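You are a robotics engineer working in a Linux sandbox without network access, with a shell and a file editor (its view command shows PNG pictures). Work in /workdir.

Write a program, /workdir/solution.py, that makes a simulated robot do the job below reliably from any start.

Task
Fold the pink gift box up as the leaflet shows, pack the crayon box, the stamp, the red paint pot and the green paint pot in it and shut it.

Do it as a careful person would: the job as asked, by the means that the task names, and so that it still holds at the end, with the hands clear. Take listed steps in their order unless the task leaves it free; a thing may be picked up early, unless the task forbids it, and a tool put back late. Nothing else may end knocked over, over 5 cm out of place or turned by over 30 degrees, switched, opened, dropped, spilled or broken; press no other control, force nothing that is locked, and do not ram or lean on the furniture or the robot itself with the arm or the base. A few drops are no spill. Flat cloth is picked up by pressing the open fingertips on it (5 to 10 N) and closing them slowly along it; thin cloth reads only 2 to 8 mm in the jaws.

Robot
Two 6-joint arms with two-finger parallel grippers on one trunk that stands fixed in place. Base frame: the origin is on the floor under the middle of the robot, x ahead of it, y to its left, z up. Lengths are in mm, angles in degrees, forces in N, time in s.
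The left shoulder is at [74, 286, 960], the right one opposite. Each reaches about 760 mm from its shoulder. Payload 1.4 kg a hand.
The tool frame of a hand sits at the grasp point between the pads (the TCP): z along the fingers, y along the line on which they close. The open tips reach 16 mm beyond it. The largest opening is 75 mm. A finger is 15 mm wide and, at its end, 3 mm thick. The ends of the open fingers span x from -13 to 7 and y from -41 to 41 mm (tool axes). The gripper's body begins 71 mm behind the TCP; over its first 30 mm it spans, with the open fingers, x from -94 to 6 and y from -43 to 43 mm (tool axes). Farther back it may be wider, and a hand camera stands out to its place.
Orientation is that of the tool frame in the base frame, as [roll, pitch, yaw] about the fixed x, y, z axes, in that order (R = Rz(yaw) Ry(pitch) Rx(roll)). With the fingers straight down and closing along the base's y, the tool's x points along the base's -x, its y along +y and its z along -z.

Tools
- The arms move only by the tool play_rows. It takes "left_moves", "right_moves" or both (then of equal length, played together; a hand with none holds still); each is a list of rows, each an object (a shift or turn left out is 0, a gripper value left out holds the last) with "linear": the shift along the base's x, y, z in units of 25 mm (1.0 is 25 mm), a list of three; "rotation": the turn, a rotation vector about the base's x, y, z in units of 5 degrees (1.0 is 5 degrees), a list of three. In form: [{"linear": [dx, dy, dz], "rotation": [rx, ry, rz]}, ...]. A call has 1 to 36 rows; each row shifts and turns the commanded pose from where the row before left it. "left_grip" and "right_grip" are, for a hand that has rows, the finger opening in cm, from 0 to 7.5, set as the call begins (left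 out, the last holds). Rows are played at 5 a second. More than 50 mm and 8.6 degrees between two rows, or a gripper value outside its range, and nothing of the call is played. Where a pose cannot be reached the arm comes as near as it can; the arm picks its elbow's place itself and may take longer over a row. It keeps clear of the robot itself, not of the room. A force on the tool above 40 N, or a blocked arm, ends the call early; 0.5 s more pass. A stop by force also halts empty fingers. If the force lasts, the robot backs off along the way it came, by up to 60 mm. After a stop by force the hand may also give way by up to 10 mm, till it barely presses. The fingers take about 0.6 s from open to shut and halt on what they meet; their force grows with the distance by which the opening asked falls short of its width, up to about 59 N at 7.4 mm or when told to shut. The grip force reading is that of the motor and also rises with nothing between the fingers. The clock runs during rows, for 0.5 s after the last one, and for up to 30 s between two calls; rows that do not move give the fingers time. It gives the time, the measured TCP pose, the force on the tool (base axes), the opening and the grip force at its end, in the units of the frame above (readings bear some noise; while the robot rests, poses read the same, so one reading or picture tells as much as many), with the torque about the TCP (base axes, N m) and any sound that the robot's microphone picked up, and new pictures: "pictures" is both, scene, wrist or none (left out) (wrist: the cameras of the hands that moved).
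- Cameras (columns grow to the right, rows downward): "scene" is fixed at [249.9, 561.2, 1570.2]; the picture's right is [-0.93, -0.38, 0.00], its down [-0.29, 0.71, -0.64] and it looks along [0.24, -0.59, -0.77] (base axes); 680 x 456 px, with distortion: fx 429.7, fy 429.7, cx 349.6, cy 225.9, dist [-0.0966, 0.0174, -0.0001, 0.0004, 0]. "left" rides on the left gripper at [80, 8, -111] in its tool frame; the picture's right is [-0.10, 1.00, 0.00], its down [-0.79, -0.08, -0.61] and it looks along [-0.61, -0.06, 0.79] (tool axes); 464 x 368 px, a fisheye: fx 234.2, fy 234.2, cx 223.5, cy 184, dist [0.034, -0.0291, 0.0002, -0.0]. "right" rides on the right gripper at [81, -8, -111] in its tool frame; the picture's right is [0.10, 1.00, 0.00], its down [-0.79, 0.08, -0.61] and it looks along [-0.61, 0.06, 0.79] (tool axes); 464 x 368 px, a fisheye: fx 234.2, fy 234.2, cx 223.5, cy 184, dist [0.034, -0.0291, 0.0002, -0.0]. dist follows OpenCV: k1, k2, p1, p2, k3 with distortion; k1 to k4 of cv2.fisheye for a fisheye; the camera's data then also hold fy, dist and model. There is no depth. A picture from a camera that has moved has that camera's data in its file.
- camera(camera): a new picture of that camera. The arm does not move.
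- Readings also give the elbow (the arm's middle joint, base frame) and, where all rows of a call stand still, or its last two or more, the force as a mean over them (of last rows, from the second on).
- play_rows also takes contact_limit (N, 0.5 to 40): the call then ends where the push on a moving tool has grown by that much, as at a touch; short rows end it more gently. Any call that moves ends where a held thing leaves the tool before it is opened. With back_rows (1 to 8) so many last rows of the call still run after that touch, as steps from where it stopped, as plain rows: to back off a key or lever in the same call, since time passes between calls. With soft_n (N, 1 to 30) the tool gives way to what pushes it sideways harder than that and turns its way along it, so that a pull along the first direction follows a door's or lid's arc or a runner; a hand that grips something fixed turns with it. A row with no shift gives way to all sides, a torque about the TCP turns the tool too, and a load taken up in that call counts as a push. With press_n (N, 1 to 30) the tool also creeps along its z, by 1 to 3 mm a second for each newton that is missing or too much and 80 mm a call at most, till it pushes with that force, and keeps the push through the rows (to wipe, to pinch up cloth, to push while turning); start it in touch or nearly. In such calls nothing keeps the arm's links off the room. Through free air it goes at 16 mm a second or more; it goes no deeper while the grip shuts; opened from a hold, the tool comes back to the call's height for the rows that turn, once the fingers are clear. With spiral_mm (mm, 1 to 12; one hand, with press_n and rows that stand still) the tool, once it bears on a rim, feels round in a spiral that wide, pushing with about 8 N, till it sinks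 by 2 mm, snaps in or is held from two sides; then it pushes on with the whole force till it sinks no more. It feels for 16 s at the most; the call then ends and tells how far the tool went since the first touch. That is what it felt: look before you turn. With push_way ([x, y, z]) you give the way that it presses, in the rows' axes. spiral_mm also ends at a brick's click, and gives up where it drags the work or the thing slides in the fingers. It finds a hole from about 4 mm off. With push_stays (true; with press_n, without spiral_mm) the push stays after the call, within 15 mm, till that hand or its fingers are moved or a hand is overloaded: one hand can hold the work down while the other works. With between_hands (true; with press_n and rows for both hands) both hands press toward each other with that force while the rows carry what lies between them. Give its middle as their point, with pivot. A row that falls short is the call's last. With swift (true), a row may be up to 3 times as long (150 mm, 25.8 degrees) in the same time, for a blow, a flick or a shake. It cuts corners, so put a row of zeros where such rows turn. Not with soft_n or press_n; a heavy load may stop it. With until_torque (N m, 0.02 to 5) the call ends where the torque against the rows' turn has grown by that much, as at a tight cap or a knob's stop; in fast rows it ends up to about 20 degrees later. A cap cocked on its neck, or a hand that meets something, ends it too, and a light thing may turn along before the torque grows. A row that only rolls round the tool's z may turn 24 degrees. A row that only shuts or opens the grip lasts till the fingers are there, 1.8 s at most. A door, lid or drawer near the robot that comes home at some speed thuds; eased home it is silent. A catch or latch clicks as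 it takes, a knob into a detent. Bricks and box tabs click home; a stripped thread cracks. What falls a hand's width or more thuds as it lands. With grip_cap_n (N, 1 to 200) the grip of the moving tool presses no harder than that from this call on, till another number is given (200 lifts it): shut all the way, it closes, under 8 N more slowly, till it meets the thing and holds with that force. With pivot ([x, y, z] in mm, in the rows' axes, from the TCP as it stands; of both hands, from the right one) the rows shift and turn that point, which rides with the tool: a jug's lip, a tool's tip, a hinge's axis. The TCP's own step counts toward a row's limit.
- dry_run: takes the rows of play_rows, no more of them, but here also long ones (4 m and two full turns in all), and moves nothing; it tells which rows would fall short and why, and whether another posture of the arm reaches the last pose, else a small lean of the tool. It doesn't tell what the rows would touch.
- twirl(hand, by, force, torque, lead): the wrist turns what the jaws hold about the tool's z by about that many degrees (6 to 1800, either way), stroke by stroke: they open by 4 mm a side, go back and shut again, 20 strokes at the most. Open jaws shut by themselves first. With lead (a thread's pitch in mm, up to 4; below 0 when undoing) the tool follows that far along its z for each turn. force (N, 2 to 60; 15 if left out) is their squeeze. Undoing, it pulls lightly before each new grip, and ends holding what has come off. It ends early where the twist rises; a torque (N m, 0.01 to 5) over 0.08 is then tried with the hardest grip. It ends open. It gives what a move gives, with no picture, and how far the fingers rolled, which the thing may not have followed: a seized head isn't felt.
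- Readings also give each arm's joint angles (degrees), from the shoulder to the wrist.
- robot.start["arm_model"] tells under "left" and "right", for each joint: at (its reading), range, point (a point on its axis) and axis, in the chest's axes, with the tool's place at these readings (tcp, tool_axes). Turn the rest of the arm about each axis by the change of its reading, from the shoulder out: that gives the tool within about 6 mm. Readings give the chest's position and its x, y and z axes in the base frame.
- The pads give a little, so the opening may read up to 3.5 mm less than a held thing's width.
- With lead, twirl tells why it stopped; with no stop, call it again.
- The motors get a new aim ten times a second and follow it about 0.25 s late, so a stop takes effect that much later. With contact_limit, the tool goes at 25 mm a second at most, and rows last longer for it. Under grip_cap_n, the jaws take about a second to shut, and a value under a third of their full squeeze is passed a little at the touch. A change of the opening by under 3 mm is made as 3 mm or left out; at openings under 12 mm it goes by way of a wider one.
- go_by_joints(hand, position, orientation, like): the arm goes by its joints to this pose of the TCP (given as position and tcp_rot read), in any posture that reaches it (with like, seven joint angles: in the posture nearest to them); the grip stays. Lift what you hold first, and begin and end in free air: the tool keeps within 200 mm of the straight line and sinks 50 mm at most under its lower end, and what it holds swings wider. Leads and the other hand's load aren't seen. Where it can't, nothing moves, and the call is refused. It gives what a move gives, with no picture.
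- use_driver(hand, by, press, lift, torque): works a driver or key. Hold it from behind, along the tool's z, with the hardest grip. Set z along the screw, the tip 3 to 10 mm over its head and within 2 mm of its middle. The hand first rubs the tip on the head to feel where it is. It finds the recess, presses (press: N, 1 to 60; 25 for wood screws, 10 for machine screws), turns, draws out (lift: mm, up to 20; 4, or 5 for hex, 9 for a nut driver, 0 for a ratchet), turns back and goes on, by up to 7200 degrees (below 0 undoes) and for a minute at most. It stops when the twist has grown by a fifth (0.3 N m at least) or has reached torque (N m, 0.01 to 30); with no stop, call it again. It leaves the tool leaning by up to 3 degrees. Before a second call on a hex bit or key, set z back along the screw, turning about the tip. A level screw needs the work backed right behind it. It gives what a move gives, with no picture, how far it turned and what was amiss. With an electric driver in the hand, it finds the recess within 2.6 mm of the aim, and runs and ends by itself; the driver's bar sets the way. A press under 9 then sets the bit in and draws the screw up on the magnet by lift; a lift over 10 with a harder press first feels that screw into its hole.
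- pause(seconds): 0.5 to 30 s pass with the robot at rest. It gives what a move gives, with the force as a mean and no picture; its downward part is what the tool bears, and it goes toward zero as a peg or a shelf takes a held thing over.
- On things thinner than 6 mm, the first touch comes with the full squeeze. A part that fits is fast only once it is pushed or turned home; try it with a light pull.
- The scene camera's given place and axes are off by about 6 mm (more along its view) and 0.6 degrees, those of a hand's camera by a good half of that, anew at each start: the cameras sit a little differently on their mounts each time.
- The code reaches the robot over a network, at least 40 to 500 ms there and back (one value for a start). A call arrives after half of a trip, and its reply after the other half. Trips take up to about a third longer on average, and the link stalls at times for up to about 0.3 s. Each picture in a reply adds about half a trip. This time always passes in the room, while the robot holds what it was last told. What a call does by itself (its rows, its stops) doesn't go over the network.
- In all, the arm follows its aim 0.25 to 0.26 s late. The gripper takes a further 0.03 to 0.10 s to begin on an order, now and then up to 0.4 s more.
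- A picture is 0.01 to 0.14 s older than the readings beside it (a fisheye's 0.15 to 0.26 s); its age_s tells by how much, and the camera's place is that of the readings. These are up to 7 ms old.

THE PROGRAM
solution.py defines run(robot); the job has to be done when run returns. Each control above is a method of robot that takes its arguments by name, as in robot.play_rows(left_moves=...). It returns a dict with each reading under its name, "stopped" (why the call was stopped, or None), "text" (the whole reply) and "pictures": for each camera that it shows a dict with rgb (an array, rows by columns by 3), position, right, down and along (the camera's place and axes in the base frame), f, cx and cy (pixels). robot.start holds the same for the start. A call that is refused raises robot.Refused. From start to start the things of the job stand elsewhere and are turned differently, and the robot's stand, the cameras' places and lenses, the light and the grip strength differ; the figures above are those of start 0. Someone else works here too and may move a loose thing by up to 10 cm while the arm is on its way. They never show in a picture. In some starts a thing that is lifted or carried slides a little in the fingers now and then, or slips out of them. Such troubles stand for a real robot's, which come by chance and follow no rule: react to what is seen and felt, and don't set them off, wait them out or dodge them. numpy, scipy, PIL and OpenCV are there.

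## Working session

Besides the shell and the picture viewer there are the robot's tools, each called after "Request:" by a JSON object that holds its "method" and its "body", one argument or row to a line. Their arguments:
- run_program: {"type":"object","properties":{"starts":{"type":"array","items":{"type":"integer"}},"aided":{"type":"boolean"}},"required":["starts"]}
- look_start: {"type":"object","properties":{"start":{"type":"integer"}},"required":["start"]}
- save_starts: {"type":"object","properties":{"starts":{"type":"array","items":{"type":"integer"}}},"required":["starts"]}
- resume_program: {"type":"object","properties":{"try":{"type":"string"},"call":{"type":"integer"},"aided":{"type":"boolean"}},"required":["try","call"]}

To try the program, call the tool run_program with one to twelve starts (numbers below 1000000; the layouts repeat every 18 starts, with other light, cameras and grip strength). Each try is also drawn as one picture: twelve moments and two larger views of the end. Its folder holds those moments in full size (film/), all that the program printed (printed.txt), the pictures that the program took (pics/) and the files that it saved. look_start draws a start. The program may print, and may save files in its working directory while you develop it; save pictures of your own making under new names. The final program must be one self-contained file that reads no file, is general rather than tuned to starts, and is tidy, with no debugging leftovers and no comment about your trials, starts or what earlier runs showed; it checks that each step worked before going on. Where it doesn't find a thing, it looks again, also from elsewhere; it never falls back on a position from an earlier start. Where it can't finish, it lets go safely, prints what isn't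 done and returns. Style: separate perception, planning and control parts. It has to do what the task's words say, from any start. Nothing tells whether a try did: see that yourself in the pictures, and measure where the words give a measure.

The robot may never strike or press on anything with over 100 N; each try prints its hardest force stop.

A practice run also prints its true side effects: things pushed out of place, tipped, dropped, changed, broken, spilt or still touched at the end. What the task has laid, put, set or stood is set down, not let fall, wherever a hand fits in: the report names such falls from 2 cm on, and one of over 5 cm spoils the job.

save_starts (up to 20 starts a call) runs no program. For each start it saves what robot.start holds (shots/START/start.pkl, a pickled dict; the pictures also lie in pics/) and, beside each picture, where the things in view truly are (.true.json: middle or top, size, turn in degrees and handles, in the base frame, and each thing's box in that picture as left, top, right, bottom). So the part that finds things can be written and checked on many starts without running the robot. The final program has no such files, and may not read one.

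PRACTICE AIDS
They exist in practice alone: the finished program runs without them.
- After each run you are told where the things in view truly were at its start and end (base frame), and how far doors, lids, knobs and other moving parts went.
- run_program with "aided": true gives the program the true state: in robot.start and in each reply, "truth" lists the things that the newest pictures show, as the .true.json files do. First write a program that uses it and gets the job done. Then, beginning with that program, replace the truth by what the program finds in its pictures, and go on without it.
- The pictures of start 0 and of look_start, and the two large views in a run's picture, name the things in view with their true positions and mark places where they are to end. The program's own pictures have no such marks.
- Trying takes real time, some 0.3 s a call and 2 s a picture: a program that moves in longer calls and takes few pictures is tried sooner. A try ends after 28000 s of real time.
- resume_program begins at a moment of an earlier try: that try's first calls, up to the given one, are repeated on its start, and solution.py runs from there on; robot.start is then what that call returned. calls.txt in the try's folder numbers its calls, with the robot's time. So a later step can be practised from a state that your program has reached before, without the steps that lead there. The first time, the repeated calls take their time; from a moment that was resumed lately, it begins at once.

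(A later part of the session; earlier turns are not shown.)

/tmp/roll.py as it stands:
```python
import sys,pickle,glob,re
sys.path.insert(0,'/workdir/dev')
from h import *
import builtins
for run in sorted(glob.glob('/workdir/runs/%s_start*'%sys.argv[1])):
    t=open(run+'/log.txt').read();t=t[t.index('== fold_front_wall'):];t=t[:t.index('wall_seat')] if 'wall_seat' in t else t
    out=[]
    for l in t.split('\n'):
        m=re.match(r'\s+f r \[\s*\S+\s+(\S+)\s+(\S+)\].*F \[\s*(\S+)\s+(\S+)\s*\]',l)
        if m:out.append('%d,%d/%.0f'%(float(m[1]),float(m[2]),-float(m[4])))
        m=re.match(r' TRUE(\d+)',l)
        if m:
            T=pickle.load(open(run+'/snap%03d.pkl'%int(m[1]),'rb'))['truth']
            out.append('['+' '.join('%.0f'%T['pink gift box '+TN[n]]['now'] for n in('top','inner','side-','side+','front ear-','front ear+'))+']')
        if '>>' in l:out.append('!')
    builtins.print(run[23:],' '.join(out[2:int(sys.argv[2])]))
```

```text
truly, at the start (base frame, mm): pink gift box middle [440.0, 271.0, 741.0], turned -161.0 degrees; crayon box middle [512.0, -181.0, 757.0], turned -102.0 degrees; pink gift box inside top [440.0, 269.0, 743.0], turned -161.0 degrees; stamp middle [353.0, -140.0, 758.0], turned -111.0 degrees; red paint pot middle [443.0, -124.0, 763.0], turned -125.0 degrees; green paint pot middle [423.0, -197.0, 763.0], turned -85.0 degrees; pink gift box right back ear middle [368.0, 143.0, 741.0], turned to 0.0 degrees (shut 90.0, open 0.0); pink gift box right side middle [336.0, 236.0, 741.0], turned to 0.0 degrees (shut 90.0, open 0.0); goods board middle [430.0, -160.0, 744.0], turned -105.0 degrees; pink gift box right lid wing middle [408.0, 54.0, 741.0], turned to 0.0 degrees (shut 90.0, open 0.0); pink gift box right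 front ear middle [304.0, 333.0, 741.0], turned to -0.0 degrees (shut 90.0, open 0.0); pink gift box back wall middle [471.0, 177.0, 741.0], turned to -0.0 degrees (shut 90.0, open 0.0); pink gift box lid middle [501.0, 88.0, 741.0], turned to 0.0 degrees (shut 90.0, open 0.0); pink gift box front wall middle [408.0, 365.0, 741.0], turned to -0.0 degrees (shut 90.0, open 0.0); pink gift box wall top middle [400.0, 390.0, 741.0], turned to -0.0 degrees (shut 90.0, open 0.0); pink gift box lid flap middle [530.0, 3.0, 741.0], turned to 0.0 degrees (shut 90.0, open 0.0)
truly, at the end (base frame, mm): pink gift box middle [350.0, 48.0, 741.0], turned -1.0 degrees; crayon box middle [351.0, 79.0, 752.0], turned -179.0 degrees; pink gift box inside top [350.0, 49.0, 743.0], turned -1.0 degrees; stamp middle [350.0, 18.0, 753.0], turned -91.0 degrees; green paint pot middle [398.0, 17.0, 758.0], turned -90.0 degrees; pink gift box wall top middle [348.0, -26.0, 786.0], turned to 90.8 degrees (shut 90.0, open 0.0); pink gift box back wall middle [351.0, 125.0, 764.0], turned to 87.4 degrees (shut 90.0, open 0.0); pink gift box front wall middle [348.0, -29.0, 764.0], turned to 89.4 degrees (shut 90.0, open 0.0); pink gift box inner wall middle [348.0, -22.0, 764.0], turned to 88.3 degrees (shut 90.0, open 0.0); pink gift box lid flap middle [348.0, -18.0, 762.0], turned to 84.3 degrees (shut 90.0, open 0.0); pink gift box left front ear middle [290.0, -25.0, 764.0], turned to 89.6 degrees (shut 90.0, open 0.0); pink gift box right back ear middle [412.0, 120.0, 764.0], turned to 89.4 degrees (shut 90.0, open 0.0); pink gift box left back ear middle [290.0, 122.0, 764.0], turned to 89.4 degrees (shut 90.0, open 0.0); pink gift box lid middle [350.0, 55.0, 783.0], turned to 95.3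 degrees (shut 90.0, open 0.0); goods board middle [428.0, -148.0, 744.0], turned -109.0 degrees; pink gift box left lid wing middle [268.0, 54.0, 766.0], turned to 91.8 degrees (shut 90.0, open 0.0)
truly, parts that move: pink gift box right back ear turns from 90 (shut) to 0 (open) degrees: 0 at the start, -19.4 to 165.6 on the way, 89.4 at the end; pink gift box right side turns from 90 (shut) to 0 (open) degrees: 0 at the start, 0 to 142.9 on the way, 90.3 at the end; pink gift box right lid wing turns from 90 (shut) to 0 (open) degrees: 0 at the start, 0 to 168.3 on the way, 91.5 at the end; pink gift box right front ear turns from 90 (shut) to 0 (open) degrees: -0 at the start, -19.4 to 154.9 on the way, 89.6 at the end; pink gift box back wall turns from 90 (shut) to 0 (open) degrees: -0 at the start, -0.1 to 90.7 on the way, 87.4 at the end; pink gift box lid turns from 90 (shut) to 0 (open) degrees: 0 at the start, -0.4 to 95.3 on the way, 95.3 at the end; pink gift box front wall turns from 90 (shut) to 0 (open) degrees: -0 at the start, -0 to 90.8 on the way, 89.4 at the end; pink gift box wall top turns from 90 (shut) to 0 (open) degrees: -0 at the start, -1.5 to 97.9 on the way, 90.8 at the end
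calls 576 t 836.0 real 1703 cpu 23

start 48: the program ran to its end; ended at 810 s after 574 calls; force stops 0; side effects: none; picture: runs/079_start48/film.png
truly, at the start (base frame, mm): pink gift box middle [440.0, 128.0, 741.0], turned 146.0 degrees; crayon box middle [571.0, -225.0, 757.0], turned -87.0 degrees; pink gift box inside top [439.0, 127.0, 743.0], turned 146.0 degrees; stamp middle [406.0, -225.0, 758.0], turned -96.0 degrees; red paint pot middle [489.0, -187.0, 763.0], turned -110.0 degrees; green paint pot middle [489.0, -263.0, 763.0], turned -70.0 degrees; pink gift box right lid wing middle [248.0, 21.0, 741.0], turned to 0.0 degrees (shut 90.0, open 0.0); pink gift box right back ear middle [294.0, 107.0, 741.0], turned to 0.0 degrees (shut 90.0, open 0.0); pink gift box lid middle [332.0, -32.0, 741.0], turned to -0.0 degrees (shut 90.0, open 0.0); pink gift box back wall middle [384.0, 46.0, 741.0], turned to -0.0 degrees (shut 90.0, open 0.0); pink gift box lid flap middle [282.0, -106.0, 741.0], turned to 0.0 degrees (shut 90.0, open 0.0); pink gift box right side middle [349.0, 189.0, 741.0], turned to 0.0 degrees (shut 90.0, open 0.0); pink gift box left lid wing middle [412.0, -90.0, 741.0], turned to 0.0 degrees (shut 90.0, open 0.0); pink gift box left back ear middle [475.0, -15.0, 741.0], turned to 0.0 degrees (shut 90.0, open 0.0); pink gift box left side middle [530.0, 67.0, 741.0], turned to 0.0 degrees (shut 90.0, open 0.0); pink gift box right front ear middle [406.0, 273.0, 741.0], turned to -0.0 degrees (shut 90.0, open 0.0)
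truly, at the end (base frame, mm): pink gift box middle [368.0, 49.0, 741.0], turned 1.0 degrees; crayon box middle [370.0, 80.0, 752.0], turned 1.0 degrees; pink gift box inside top [368.0, 51.0, 743.0], turned 1.0 degrees; stamp middle [363.0, 18.0, 753.0], turned -89.0 degrees; pink gift box wall top middle [369.0, -24.0, 787.0], turned to 89.5 degrees (shut 90.0, open 0.0); pink gift box back wall middle [366.0, 127.0, 764.0], turned to 87.4 degrees (shut 90.0, open 0.0); pink gift box front wall middle [369.0, -28.0, 764.0], turned to 89.3 degrees (shut 90.0, open 0.0); pink gift box inner wall middle [369.0, -21.0, 764.0], turned to 89.6 degrees (shut 90.0, open 0.0); pink gift box lid flap middle [369.0, -16.0, 762.0], turned to 84.3 degrees (shut 90.0, open 0.0); pink gift box right back ear middle [428.0, 124.0, 764.0], turned to 89.4 degrees (shut 90.0, open 0.0); pink gift box left front ear middle [311.0, -25.0, 764.0], turned to 89.6 degrees (shut 90.0, open 0.0); pink gift box left back ear middle [306.0, 122.0, 764.0], turned to 89.4 degrees (shut 90.0, open 0.0); pink gift box lid middle [367.0, 56.0, 783.0], turned to 95.3 degrees (shut 90.0, open 0.0); pink gift box right side middle [454.0, 50.0, 764.0], turned to 89.7 degrees (shut 90.0, open 0.0); pink gift box right lid wing middle [449.0, 55.0, 766.0], turned to 90.7 degrees (shut 90.0, open 0.0); pink gift box left lid wing middle [286.0, 53.0, 766.0], turned to 90.9 degrees (shut 90.0, open 0.0)
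truly, parts that move: pink gift box right lid wing turns from 90 (shut) to 0 (open) degrees: 0 at the start, 0 to 170.7 on the way, 90.7 at the end; pink gift box right back ear turns from 90 (shut) to 0 (open) degrees: 0 at the start, -9.4 to 167.8 on the way, 89.4 at the end; pink gift box lid turns from 90 (shut) to 0 (open) degrees: -0 at the start, -0.3 to 95.3 on the way, 95.3 at the end; pink gift box back wall turns from 90 (shut) to 0 (open) degrees: -0 at the start, -0.5 to 90.7 on the way, 87.4 at the end; pink gift box lid flap turns from 90 (shut) to 0 (open) degrees: 0 at the start, 0 to 112.1 on the way, 84.3 at the end; pink gift box right side turns from 90 (shut) to 0 (open) degrees: 0 at the start, 0 to 138.8 on the way, 89.7 at the end; pink gift box left lid wing turns from 90 (shut) to 0 (open) degrees: 0 at the start, 0 to 168.4 on the way, 90.9 at the end; pink gift box left back ear turns from 90 (shut) to 0 (open) degrees: 0 at the start, -12.3 to 166.4 on the way, 89.4 at the end
calls 574 t 809.8 real 1651 cpu 23

start 65: the program ran to its end; ended at 831 s after 589 calls; force stops 0; side effects: none; picture: runs/079_start65/film.png
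truly, at the start (base frame, mm): pink gift box middle [401.0, 124.0, 741.0], turned -179.0 degrees; crayon box middle [475.0, -313.0, 757.0], turned -88.0 degrees; pink gift box inside top [402.0, 122.0, 743.0], turned -179.0 degrees; stamp middle [310.0, -309.0, 758.0], turned -97.0 degrees; red paint pot middle [394.0, -273.0, 763.0], turned -111.0 degrees; green paint pot middle [392.0, -349.0, 763.0], turned -71.0 degrees; pink gift box right front ear middle [290.0, 223.0, 741.0], turned to -0.0 degrees (shut 90.0, open 0.0); pink gift box inner wall middle [398.0, 275.0, 741.0], turned to 0.0 degrees (shut 90.0, open 0.0); pink gift box wall top middle [398.0, 249.0, 741.0], turned to -0.0 degrees (shut 90.0, open 0.0); goods board middle [390.0, -311.0, 744.0], turned -91.0 degrees; pink gift box front wall middle [399.0, 223.0, 741.0], turned to -0.0 degrees (shut 90.0, open 0.0); pink gift box lid flap middle [408.0, -158.0, 741.0], turned to 0.0 degrees (shut 90.0, open 0.0); pink gift box right side middle [292.0, 122.0, 741.0], turned to 0.0 degrees (shut 90.0, open 0.0); pink gift box right lid wing middle [307.0, -74.0, 741.0], turned to 0.0 degrees (shut 90.0, open 0.0); pink gift box left front ear middle [508.0, 229.0, 741.0], turned to -0.0 degrees (shut 90.0, open 0.0); pink gift box lid middle [406.0, -69.0, 741.0], turned to 0.0 degrees (shut 90.0, open 0.0)
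truly, at the end (base frame, mm): pink gift box middle [353.0, 54.0, 741.0], turned 0.0 degrees; pink gift box inside top [353.0, 55.0, 743.0], turned 0.0 degrees; stamp middle [353.0, 27.0, 753.0], turned -89.0 degrees; red paint pot middle [310.0, 26.0, 758.0], turned -148.0 degrees; green paint pot middle [402.0, 23.0, 758.0], turned -71.0 degrees; pink gift box wall top middle [353.0, -20.0, 787.0], turned to 86.9 degrees (shut 90.0, open 0.0); pink gift box front wall middle [353.0, -23.0, 764.0], turned to 89.4 degrees (shut 90.0, open 0.0); pink gift box inner wall middle [353.0, -16.0, 765.0], turned to 92.2 degrees (shut 90.0, open 0.0); pink gift box back wall middle [353.0, 131.0, 764.0], turned to 87.4 degrees (shut 90.0, open 0.0); pink gift box lid flap middle [353.0, -11.0, 762.0], turned to 84.3 degrees (shut 90.0, open 0.0); pink gift box left front ear middle [296.0, -20.0, 764.0], turned to 89.6 degrees (shut 90.0, open 0.0); pink gift box right back ear middle [414.0, 127.0, 764.0], turned to 89.4 degrees (shut 90.0, open 0.0); pink gift box left back ear middle [292.0, 127.0, 764.0], turned to 89.4 degrees (shut 90.0, open 0.0); pink gift box lid middle [353.0, 61.0, 783.0], turned to 95.3 degrees (shut 90.0, open 0.0); pink gift box left side middle [267.0, 53.0, 764.0], turned to 90.6 degrees (shut 90.0, open 0.0); pink gift box left lid wing middle [271.0, 58.0, 766.0], turned to 90.6 degrees (shut 90.0, open 0.0)
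truly, parts that move: pink gift box right front ear turns from 90 (shut) to 0 (open) degrees: -0 at the start, -8.4 to 156 on the way, 89.6 at the end; pink gift box inner wall turns from 90 (shut) to 0 (open) degrees: 0 at the start, -1.5 to 110.8 on the way, 92.2 at the end; pink gift box wall top turns from 90 (shut) to 0 (open) degrees: -0 at the start, -0 to 98.8 on the way, 86.9 at the end; pink gift box front wall turns from 90 (shut) to 0 (open) degrees: -0 at the start, -0 to 91 on the way, 89.4 at the end; pink gift box lid flap turns from 90 (shut) to 0 (open) degrees: 0 at the start, 0 to 108.8 on the way, 84.3 at the end; pink gift box right side turns from 90 (shut) to 0 (open) degrees: 0 at the start, 0 to 138.2 on the way, 90.1 at the end; pink gift box right lid wing turns from 90 (shut) to 0 (open) degrees: 0 at the start, 0 to 168.9 on the way, 91.4 at the end; pink gift box left front ear turns from 90 (shut) to 0 (open) degrees: -0 at the start, -9.6 to 161.1 on the way, 89.6 at the end
calls 589 t 830.7 real 1727 cpu 24

start 51: the program ran to its end; ended at 799 s after 582 calls; force stops 1, the hardest at 40 N; side effects: none; picture: runs/079_start51/film.png
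truly, at the start (base frame, mm): pink gift box middle [438.0, 107.0, 741.0], turned 158.0 degrees; crayon box middle [620.0, -289.0, 757.0], turned -82.0 degrees; pink gift box inside top [437.0, 105.0, 743.0], turned 158.0 degrees; stamp middle [455.0, -305.0, 758.0], turned -91.0 degrees; red paint pot middle [534.0, -259.0, 763.0], turned -105.0 degrees; green paint pot middle [542.0, -335.0, 763.0], turned -65.0 degrees; pink gift box right back ear middle [300.0, 56.0, 741.0], turned to 0.0 degrees (shut 90.0, open 0.0); pink gift box right lid wing middle [273.0, -39.0, 741.0], turned to 0.0 degrees (shut 90.0, open 0.0); pink gift box back wall middle [401.0, 15.0, 741.0], turned to -0.0 degrees (shut 90.0, open 0.0); pink gift box right side middle [336.0, 147.0, 741.0], turned to 0.0 degrees (shut 90.0, open 0.0); pink gift box lid middle [366.0, -73.0, 741.0], turned to -0.0 degrees (shut 90.0, open 0.0); pink gift box lid flap middle [333.0, -156.0, 741.0], turned to 0.0 degrees (shut 90.0, open 0.0); pink gift box left lid wing middle [457.0, -112.0, 741.0], turned to 0.0 degrees (shut 90.0, open 0.0); pink gift box right front ear middle [374.0, 242.0, 741.0], turned to -0.0 degrees (shut 90.0, open 0.0); pink gift box left back ear middle [502.0, -25.0, 741.0], turned to 0.0 degrees (shut 90.0, open 0.0); pink gift box front wall middle [474.0, 199.0, 741.0], turned to -0.0 degrees (shut 90.0, open 0.0)
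truly, at the end (base frame, mm): pink gift box middle [337.0, 49.0, 741.0], turned 0.0 degrees; crayon box middle [332.0, 77.0, 752.0], turned 1.0 degrees; pink gift box inside top [337.0, 51.0, 743.0], turned 0.0 degrees; red paint pot middle [288.0, 20.0, 758.0], turned -103.0 degrees; green paint pot middle [387.0, 19.0, 758.0], turned -34.0 degrees; pink gift box wall top middle [337.0, -24.0, 786.0], turned to 91.7 degrees (shut 90.0, open 0.0); pink gift box front wall middle [337.0, -27.0, 764.0], turned to 89.4 degrees (shut 90.0, open 0.0); pink gift box back wall middle [336.0, 127.0, 764.0], turned to 87.4 degrees (shut 90.0, open 0.0); pink gift box inner wall middle [337.0, -20.0, 764.0], turned to 87.4 degrees (shut 90.0, open 0.0); pink gift box lid flap middle [337.0, -16.0, 762.0], turned to 84.3 degrees (shut 90.0, open 0.0); pink gift box left front ear middle [280.0, -24.0, 764.0], turned to 89.6 degrees (shut 90.0, open 0.0); pink gift box left back ear middle [275.0, 122.0, 764.0], turned to 89.4 degrees (shut 90.0, open 0.0); pink gift box right back ear middle [397.0, 123.0, 764.0], turned to 89.4 degrees (shut 90.0, open 0.0); pink gift box lid middle [337.0, 56.0, 783.0], turned to 95.3 degrees (shut 90.0, open 0.0); pink gift box left side middle [251.0, 49.0, 764.0], turned to 90.4 degrees (shut 90.0, open 0.0); pink gift box left lid wing middle [255.0, 54.0, 766.0], turned to 90.4 degrees (shut 90.0, open 0.0)
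truly, parts that move: pink gift box right back ear turns from 90 (shut) to 0 (open) degrees: 0 at the start, -12.7 to 166.9 on the way, 89.4 at the end; pink gift box right lid wing turns from 90 (shut) to 0 (open) degrees: 0 at the start, 0 to 167.5 on the way, 90.6 at the end; pink gift box back wall turns from 90 (shut) to 0 (open) degrees: -0 at the start, -0.3 to 90.7 on the way, 87.4 at the end; pink gift box right side turns from 90 (shut) to 0 (open) degrees: 0 at the start, 0 to 140.5 on the way, 89.9 at the end; pink gift box lid turns from 90 (shut) to 0 (open) degrees: -0 at the start, -0.2 to 95.3 on the way, 95.3 at the end; pink gift box lid flap turns from 90 (shut) to 0 (open) degrees: 0 at the start, 0 to 107.4 on the way, 84.3 at the end; pink gift box left lid wing turns from 90 (shut) to 0 (open) degrees: 0 at the start, 0 to 167.6 on the way, 90.4 at the end; pink gift box right front ear turns from 90 (shut) to 0 (open) degrees: -0 at the start, -12.7 to 161.4 on the way, 89.6 at the end
calls 582 t 798.6 real 1628 cpu 24
```

```bash
cd /workdir; for d in runs/079_start*; do echo "--- ${d#*_start}: $(grep -E 'shut\?' $d/log.txt | tr '\n' ' ') $(grep -E '^==' $d/log.txt | awk '{printf "%s ",$4}')"; grep -E ">>| NO |MARGIN|stand_clear" $d/log.txt | grep -v -e "heard: click, click" -e "stand_clear call [56]" | cut -c1-130 | head -6; done; python3 /tmp/roll.py 079 14
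```

```text
--- 19:   shut? True [85, 97, 86]  0 18 73 116 128 256 337 389 451 515 
--- 24:   shut? True [84, 97, 86]  0 18 73 116 128 254 321 376 439 506 
   >> 350 stopped in row 1 (right hand): the held thing left the tool; the commanded pose is now the measured one
--- 28:   shut? True [85, 97, 86]  0 18 73 116 128 253 339 400 463 527 
   >> 364 stopped in row 2 (right hand): the held thing left the tool; the commanded pose is now the measured one
   >> 373 stopped in row 1 (right hand): the held thing left the tool; the commanded pose is now the measured one
   >> 381 stopped in row 2 (right hand): the force on the tool passed its limit at 40 N (the readings are from after the stop); th
--- 30:   shut? True [85, 96, 86]  0 18 73 118 130 256 324 376 441 511 
   >> 111 stopped in row 7 (left hand): the held thing left the tool; the commanded pose is now the measured one
--- 34:   shut? True [85, 95, 86]  0 18 73 116 128 256 323 413 476 543 
   >> 346 right hand out of reach, approached as far as the arm can: row 1 (row 1: the arm can't take that pose from this posture;
   >> 379 stopped in row 1 (right hand): the held thing left the tool; the commanded pose is now the measured one
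--- 35:   shut? True [85, 94, 86]  0 18 79 122 134 260 340 393 455 519 
--- 37:   shut? True [84, 96, 86]  0 18 73 116 128 262 329 424 490 554 
   >> 365 stopped in row 1 (right hand): the force on the tool passed its limit at 40 N (the readings are from after the stop); th
   >> 389 stopped in row 1 (right hand): the held thing left the tool; the commanded pose is now the measured one
--- 42:   shut? True [86, 96, 86]  0 18 73 116 128 254 334 386 448 515 
--- 46:   shut? True [85, 96, 86]  0 18 73 116 128 256 333 385 447 511 
--- 48:   shut? True [85, 95, 86]  0 18 73 116 128 253 320 373 435 508 
--- 51:   shut? True [84, 96, 86]  0 18 73 116 128 253 320 375 438 517 
   >> 355 stopped in row 2 (right hand): the force on the tool passed its limit at 40 N (the readings are from after the stop); th
   MARGIN right 0.5 [  0.   56.5 110. ] [46.1 68.2 24.5 87.3 90.  46.2]
   MARGIN right -10.2 [ 0. 72. 83.] [ 53.   76.8  13.8  89.4  90.  -36. ]
   MARGIN right -10.2 [ 0. 72. 83.] [ 53.1  76.9  13.8  89.4  90.  -36.4]
   MARGIN right -10.2 [ 0. 72. 56.] [ 53.1  79.8  13.8  86.5  90.  -36.4]
   MARGIN right -10.2 [ 0. 72. 48.] [ 53.1  80.6  13.8  85.6  90.  -36.4]
--- 65:   shut? True [84, 97, 86]  0 18 72 115 127 261 328 381 443 523 
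   >> 484 stopped in row 7 (right hand): the held thing left the tool; the commanded pose is now the measured one
19 58,64/7 55,59/9 [46 12 80 86 98 101] 55,50/10 56,39/11 54,39/8 51,38/10 [99 15 90 90 92 92] 45,31/11 46,21/8 50,12/3 50,12/2
24 58,64/8 54,58/10 [46 21 81 87 97 94] 56,42/11 56,38/9 50,36/7 46,32/7 [98 26 90 90 90 90] 48,29/7 51,23/8 51,10/3 51,10/2
28 58,62/8 56,54/10 [54 19 82 85 98 102] 55,48/10 53,46/11 53,46/11 53,46/13 [76 20 87 87 98 98] 52,45/15 53,44/16 41,7/18 48,5/6
30 61,64/8 59,59/10 [42 12 79 90 97 98] 59,55/11 56,45/13 48,36/12 43,31/8 [98 23 91 90 92 90] 45,28/7 50,18/8 49,13/3 50,13/2
34 59,63/8 56,59/10 [45 15 81 89 96 94] 54,48/11 56,40/10 55,40/9 48,35/9 [98 21 91 90 91 90] 45,27/9 50,23/7 ! [57 29 83 84 84 82]
35 59,64/7 56,60/9 [43 12 80 90 98 102] 57,53/10 55,44/12 55,40/10 50,38/10 [98 15 90 90 92 90] 43,30/8 46,28/7 49,23/8 50,13/3
37 58,64/8 57,58/10 [46 11 80 85 100 110] 56,56/11 55,50/13 53,49/14 53,48/15 [71 15 86 86 103 104] 52,47/17 52,45/17 52,45/18 52,44/19
42 58,63/7 55,54/10 [52 23 82 90 98 95] 56,37/10 55,37/7 48,33/6 47,31/6 [98 26 90 90 90 90] 47,28/8 51,18/8 51,11/3 51,11/2
46 58,65/8 53,57/10 [45 24 80 90 97 93] 56,41/10 56,40/8 54,40/8 50,34/9 [98 27 90 90 90 90] 46,29/7 50,22/8 50,10/3 50,9/2
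48 60,64/7 56,60/9 [41 13 79 88 97 96] 56,53/11 55,40/12 54,40/10 51,39/8 [98 12 90 90 92 90] 49,37/10 43,28/10 49,18/8 50,15/3
51 56,64/8 54,53/10 [52 24 82 88 97 90] 57,35/10 54,36/7 49,34/5 48,31/6 [98 26 90 90 90 90] 47,28/7 52,14/8 48,11/3 49,11/2
65 59,64/8 56,60/10 [46 13 80 90 98 99] 53,46/11 55,38/10 53,38/6 51,38/8 [98 15 91 90 93 90] 47,31/9 47,26/8 51,14/9 51,11/3
```

View /workdir/runs/079_start46/film.png

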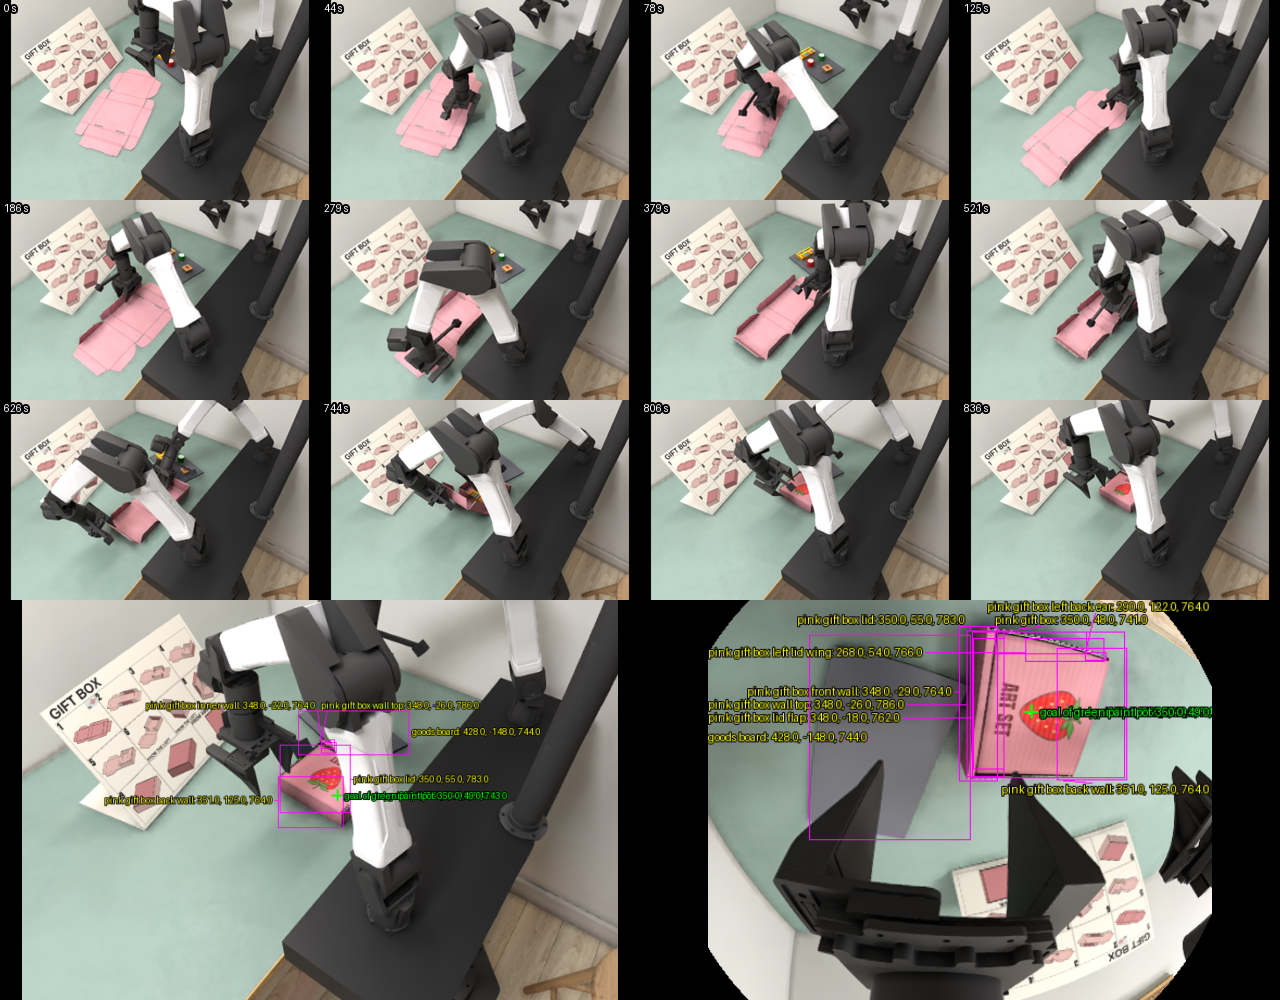

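```bash
cd /workdir && wc -l src/*.py && cat src/0_head.py
```

```text
  269 src/0_head.py
  413 src/1_see.py
  456 src/2_plan.py
  194 src/3_act.py
  470 src/4_job.py
 1802 total
"""Folds the pink gift box, packs the four goods into it and shuts it.

Lengths are in mm, angles in degrees, forces in N. A pose is (position, rotation matrix).
The box frame has its origin on the table under the middle of the box's floor, Y toward the
roll-over front wall and Z up. A panel's angle is 0 when flat and 90 when in its final place.
"""
import re
from collections import namedtuple
from contextlib import suppress

import cv2
import numpy as np
from scipy.optimize import least_squares

TABLE = 740.0
CARD = 2.6
UP = np.array([0.0, 0.0, 1.0])
HANDS = ('left', 'right')


class Trouble(Exception):
    """A step of the job could not be done."""


# ======================================================================================
# Geometry: rotations, the arms, the blank and the goods
# ======================================================================================

def vec(*values):
    return np.array(values, float)


def unit(v):
    return v / (np.linalg.norm(v, axis=-1, keepdims=True) + 1e-12)


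def cos_sin(angle):
    return vec(np.cos(np.radians(angle)), np.sin(np.radians(angle)))


def wrap(angle, period=360):
    return (angle + period / 2) % period - period / 2


def turn(rotation_vector):
    return cv2.Rodrigues(np.radians(np.array(rotation_vector, float)))[0]


def turn_of(rotation):
    """The rotation vector of a rotation matrix."""
    skew = (rotation - rotation.T)[[2, 0, 1], [1, 2, 0]] / 2
    sine, cosine = np.linalg.norm(skew), (np.trace(rotation) - 1) / 2
    if cosine < -0.99:
        return np.degrees(cv2.Rodrigues(rotation)[0].ravel())
    return unit(skew) * np.degrees(np.arctan2(sine, cosine))


def rot_x(angle):
    return turn([angle, 0, 0])


def rot_y(angle):
    return turn([0, angle, 0])


def rot_z(angle):
    return turn([0, 0, angle])


JOINT_LOW = vec(-148, -88, 2, -88, 2, -118)
JOINT_HIGH = vec(173, 118, 175, 88, 178, 118)
JOINT_STIFFNESS = vec(80, 80, 80, 10, 10, 10)       # N m / rad
WRIST_TO_TCP = vec(44, 0, 166.3)


def mirror(hand):
    return 1 if hand == 'left' else -1


def other_hand(hand):
    return 'right' if hand == 'left' else 'left'


def shoulder(hand):
    return vec(60, 300 * mirror(hand), 960)


def arm_chain(q, hand):
    """A point on each joint's axis, the axes, and the tool's pose."""
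    side = mirror(hand)
    frame = rot_z(-side * q[0])
    points = [shoulder(hand), shoulder(hand) + frame @ vec(20, 0, 0)]
    axes = [-side * UP] + [frame[:, 1]] * 3
    for angle, link in zip(q[1:4], (vec(0, 0, 264), vec(-60, 0, 245), vec(0, 0, 74))):
        frame = frame @ rot_y(angle)
        points.append(points[-1] + frame @ link)
    axes.append(-side * frame[:, 0])
    frame = frame @ rot_x(-side * (q[4] - 90)) @ rot_z(-side * q[5])
    axes.append(-side * frame[:, 2])
    points.append(points[-1])
    return np.array(points), np.array(axes), (points[-1] + frame @ WRIST_TO_TCP, frame)


def forward(q, hand):
    return arm_chain(q, hand)[2]


def inverse(pose, hand):
    """Joint angles, elbow up. A pose beyond reach gives those of the stretched arm."""
    side = mirror(hand)
    wrist = pose[0] - pose[1] @ WRIST_TO_TCP - shoulder(hand)
    heading = np.degrees(np.arctan2(wrist[1], wrist[0]))
    frame, wrist = rot_z(-heading) @ pose[1], rot_z(-heading) @ wrist
    swing = -np.degrees(np.arcsin(np.clip(frame[1, 2], -1, 1)))
    pitch = np.degrees(np.arctan2(frame[0, 2], frame[2, 2])) % 360
    rest = (rot_y(pitch) @ rot_x(swing)).T @ frame
    roll = np.degrees(np.arctan2(rest[1, 0], rest[0, 0]))
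    x, _, z = wrist - rot_y(pitch) @ vec(0, 0, 74) - vec(20, 0, 0)
    upper, lower = 264, np.hypot(245, 60)
    bend = np.arccos(np.clip((x * x + z * z - upper ** 2 - lower ** 2) / (2 * upper * lower), -1, 1))
    lift = np.degrees(np.arctan2(x, z) - np.arctan2(lower * np.sin(bend), upper + lower * np.cos(bend)))
    elbow = np.degrees(bend) + 13.76
    return vec(-side * heading, lift, elbow, pitch - lift - elbow, 90 - side * swing, -side * roll)


# Balls (x, y, z, radius) that enclose the hand, and the corners of the trunk's platform.
HAND_BALLS = np.array([[80, 0, -111, 22], [-75, 25, -86, 22], [-75, -25, -86, 22], [-10, 40, -75, 22],
                       [-10, -40, -75, 22], [-44, 0, -130, 35], [-44, 0, -170, 45], [0, 0, 0, 12]])
PLATFORM = vec(-65, -430, 780), vec(160, 430, 852)


def joint_margin(pose, hand):
    """Degrees left to the nearest joint limit or a stretched elbow, or mm left to the trunk."""
    q, balls = inverse(pose, hand), pose[0] + HAND_BALLS[:, :3] @ pose[1].T
    clearance = np.linalg.norm(balls - np.clip(balls, *PLATFORM), axis=1) - HAND_BALLS[:, 3]
    return min((q - JOINT_LOW).min(), (JOINT_HIGH - q).min(), q[2] - 24, clearance.min())


def lever_arms(q, hand, point):
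    """How the point moves (m) for each radian of each joint."""
    points, axes, _ = arm_chain(q, hand)
    return np.cross(axes, point - points) / 1000


def gravity_torques(q, hand):
    points, axes, (_, frame) = arm_chain(q, hand)
    centres = [(points[1] + points[2]) / 2, (points[2] + points[3]) / 2, (points[3] + points[4]) / 2,
               points[4] + frame @ vec(0, 0, 15), points[4] + frame @ vec(12, 0, 75)]
    torques = np.zeros(6)
    for link, (mass, centre) in enumerate(zip((1.5, 1.0, 0.45, 0.4, 0.7), centres), 2):
        torques[:link] -= 9.81e-3 * mass * np.cross(axes, centre - points)[:link, 2]
    return torques


# Hinges: parent, a point on the crease and the direction away from the parent, all in the flat blank.
# Names ending in - and + lie toward -X and +X.
HINGES = {
    'front': (None, (0, 76.5), (0, 1)),
    'top': ('front', (0, 121.3), (0, 1)),
    'inner': ('top', (0, 128.4), (0, 1)),
    'back': (None, (0, -76.6), (0, -1)),
    'lid': ('back', (0, -121.6), (0, -1)),
    'flap': ('lid', (0, -264.7), (0, -1)),
    'side-': (None, (-86.5, 0), (-1, 0)),
    'side+': (None, (86.5, 0), (1, 0)),
    'front ear-': ('side-', (-109, 73.3), (0, 1)),
    'front ear+': ('side+', (109, 73.3), (0, 1)),
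    'back ear-': ('side-', (-109, -73.3), (0, -1)),
    'back ear+': ('side+', (109, -73.3), (0, -1)),
    'wing-': ('lid', (-82, -205), (-1, 0)),
    'wing+': ('lid', (82, -205), (1, 0)),
}
PANELS = list(HINGES)


def blank_pieces():
    """Convex pieces of the blank: panel, corners, and for each edge c (cut), f (fold) or - (unused)."""
    def across(wide, y0, narrow, y1):
        return [(wide, y0), (narrow, y1), (-narrow, y1), (-wide, y0)]

    pieces = [(None, across(86.5, -76.6, 86.5, 76.5), 'ffff'),
              ('front', across(88, 76.5, 88, 121.3), 'cfc-'),
              ('top', across(86, 121.3, 84, 128.4), '----'),
              ('inner', across(83.7, 128.4, 81.5, 170.2), 'cccf'),
              ('back', across(87, -76.6, 87, -121.6), 'cfc-'),
              ('lid', across(82, -121.6, 82, -264.7), 'fff-'),
              ('flap', across(77, -264.7, 65, -300.5), 'ccc-')]
    halves = [('inner', [(30, 170.2), (32, 173.2), (63, 173.2), (65, 170.2)], '-c--'),
              ('side', [(86.5, -73.3), (131.8, -73.3), (131.8, 73.3), (86.5, 73.3)], 'fcf-'),
              ('front ear', [(89.5, 73.3), (129.5, 73.3), (129.5, 112), (119.5, 130.4), (89.5, 130.4)], '-cccc'),
              ('back ear', [(89.5, -73.3), (129.5, -73.3), (129.5, -106.5), (119.5, -125.3), (89.5, -125.3)],
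               '-cccc'),
              ('wing', [(82, -128), (95, -132.5), (104, -141.5), (118.8, -167), (118.8, -243), (82, -256)],
               'ccccc-')]
    for name, corners, kinds in halves:
        for sign, mark in ((-1, '-'), (1, '+')):
            pieces.append((name if name in HINGES else name + mark, [(sign * x, y) for x, y in corners], kinds))
    return pieces


def panel_frames(angles):
    """For the floor and then each panel, the rotation and shift from the flat blank into the box frame."""
    frames = {None: (np.eye(3), UP * CARD / 2)}
    for (name, (parent, point, out)), angle in zip(HINGES.items(), angles):
        point, fold = vec(*point, 0), turn(angle * vec(out[1], -out[0], 0))
        rotation, shift = frames[parent]
        frames[name] = (rotation @ fold, shift + rotation @ (point - fold @ point))
    return np.array([f[0] for f in frames.values()]), np.array([f[1] for f in frames.values()])


def panel_point(name, flat, angles):
    """Where a point of the flat blank lies in the box frame, given some panels' angles by name."""
    rotations, shifts = panel_frames([angles.get(panel, 0) for panel in PANELS])
    index = PANELS.index(name) + 1
    return rotations[index] @ vec(*flat) + shifts[index]


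class Blank:
    """Points along the blank's edges, and the pieces that can hide them."""

    def __init__(self):
        index = {name: i for i, name in enumerate([None] + PANELS)}
        pieces = blank_pieces()
        self.piece_frame = np.array([index[piece[0]] for piece in pieces])
        self.borders = np.zeros((len(pieces), 6, 3))
        samples = []
        for i, (name, corners, kinds) in enumerate(pieces):
            corners = np.array(corners, float)
            for k, (a, b) in enumerate(zip(corners, np.roll(corners, -1, 0))):
                length, along = np.linalg.norm(b - a), unit(b - a)
                out = vec(along[1], -along[0])
                out *= np.sign(out @ (a - corners.mean(0)))
                self.borders[i, k] = [*out, out @ a]
                if kinds[k] != '-' and length > 10:
                    for s in np.linspace(4, length - 4, max(1, int(length / 6))):
                        samples.append([index[name], *(a + s * along), *out, kinds[k] == 'c', 0])
        samples += [[0, sign * x, 69, 0, 1, 1, 1] for sign in (-1, 1) for x in range(33, 64, 5)]
        samples = np.array(samples)
        self.frame = samples[:, 0].astype(int)
        self.point = np.pad(samples[:, 1:3], ((0, 0), (0, 1)))
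        self.out = np.pad(samples[:, 3:5], ((0, 0), (0, 1)))
        self.cut, self.slot = samples[:, 5] > 0, samples[:, 6] > 0
        carried = np.zeros((len(index), len(PANELS)), bool)
        for j, name in enumerate(PANELS):
            carried[j + 1] = carried[index[HINGES[name][0]]]
            carried[j + 1, j] = True
        self.rides_on = carried[self.frame]

    def first_hit(self, rotations, shifts, eye, targets):
        """Where the ray from the eye to each target first meets the card, as a share of its length."""
        rotations, shifts = rotations[self.piece_frame], shifts[self.piece_frame]
        start = np.einsum('pij,pi->pj', rotations, eye - shifts)
        ray = (targets - eye) @ rotations
        share = -start[:, None, 2] / (ray[..., 2] + 1e-9)
        hit = start[:, None, :2] + share[..., None] * ray[..., :2]
        outside = hit @ self.borders[..., :2].transpose(0, 2, 1) - self.borders[:, None, :, 2]
        return np.where((outside.max(-1) <= 0.3) & (share > 0), share, np.inf).min(0)


BLANK = Blank()

# What is packed, in this order: its size, the turn after which it looks the same (0 if round), the colours of its
# top's rim and middle, the fingertips' height on it, the hand's lean toward its camera and its place in the box.
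Good = namedtuple('Good', 'length width height period rim middle grip lean place')
GOODS = {'green paint pot': Good(38, 38, 31, 0, 'green', 'white', 12, 15, (-49, 27)),
         'stamp': Good(40, 40, 21, 90, 'wood', 'red', 6, 15, (0, 27)),
         'red paint pot': Good(38, 38, 31, 0, 'red', 'white', 12, 15, (49, 27)),
         'crayon box': Good(95, 52, 18, 180, 'yellow', 'yellow', 5, 0, (0, -33))}
BOARD = 8.0
```

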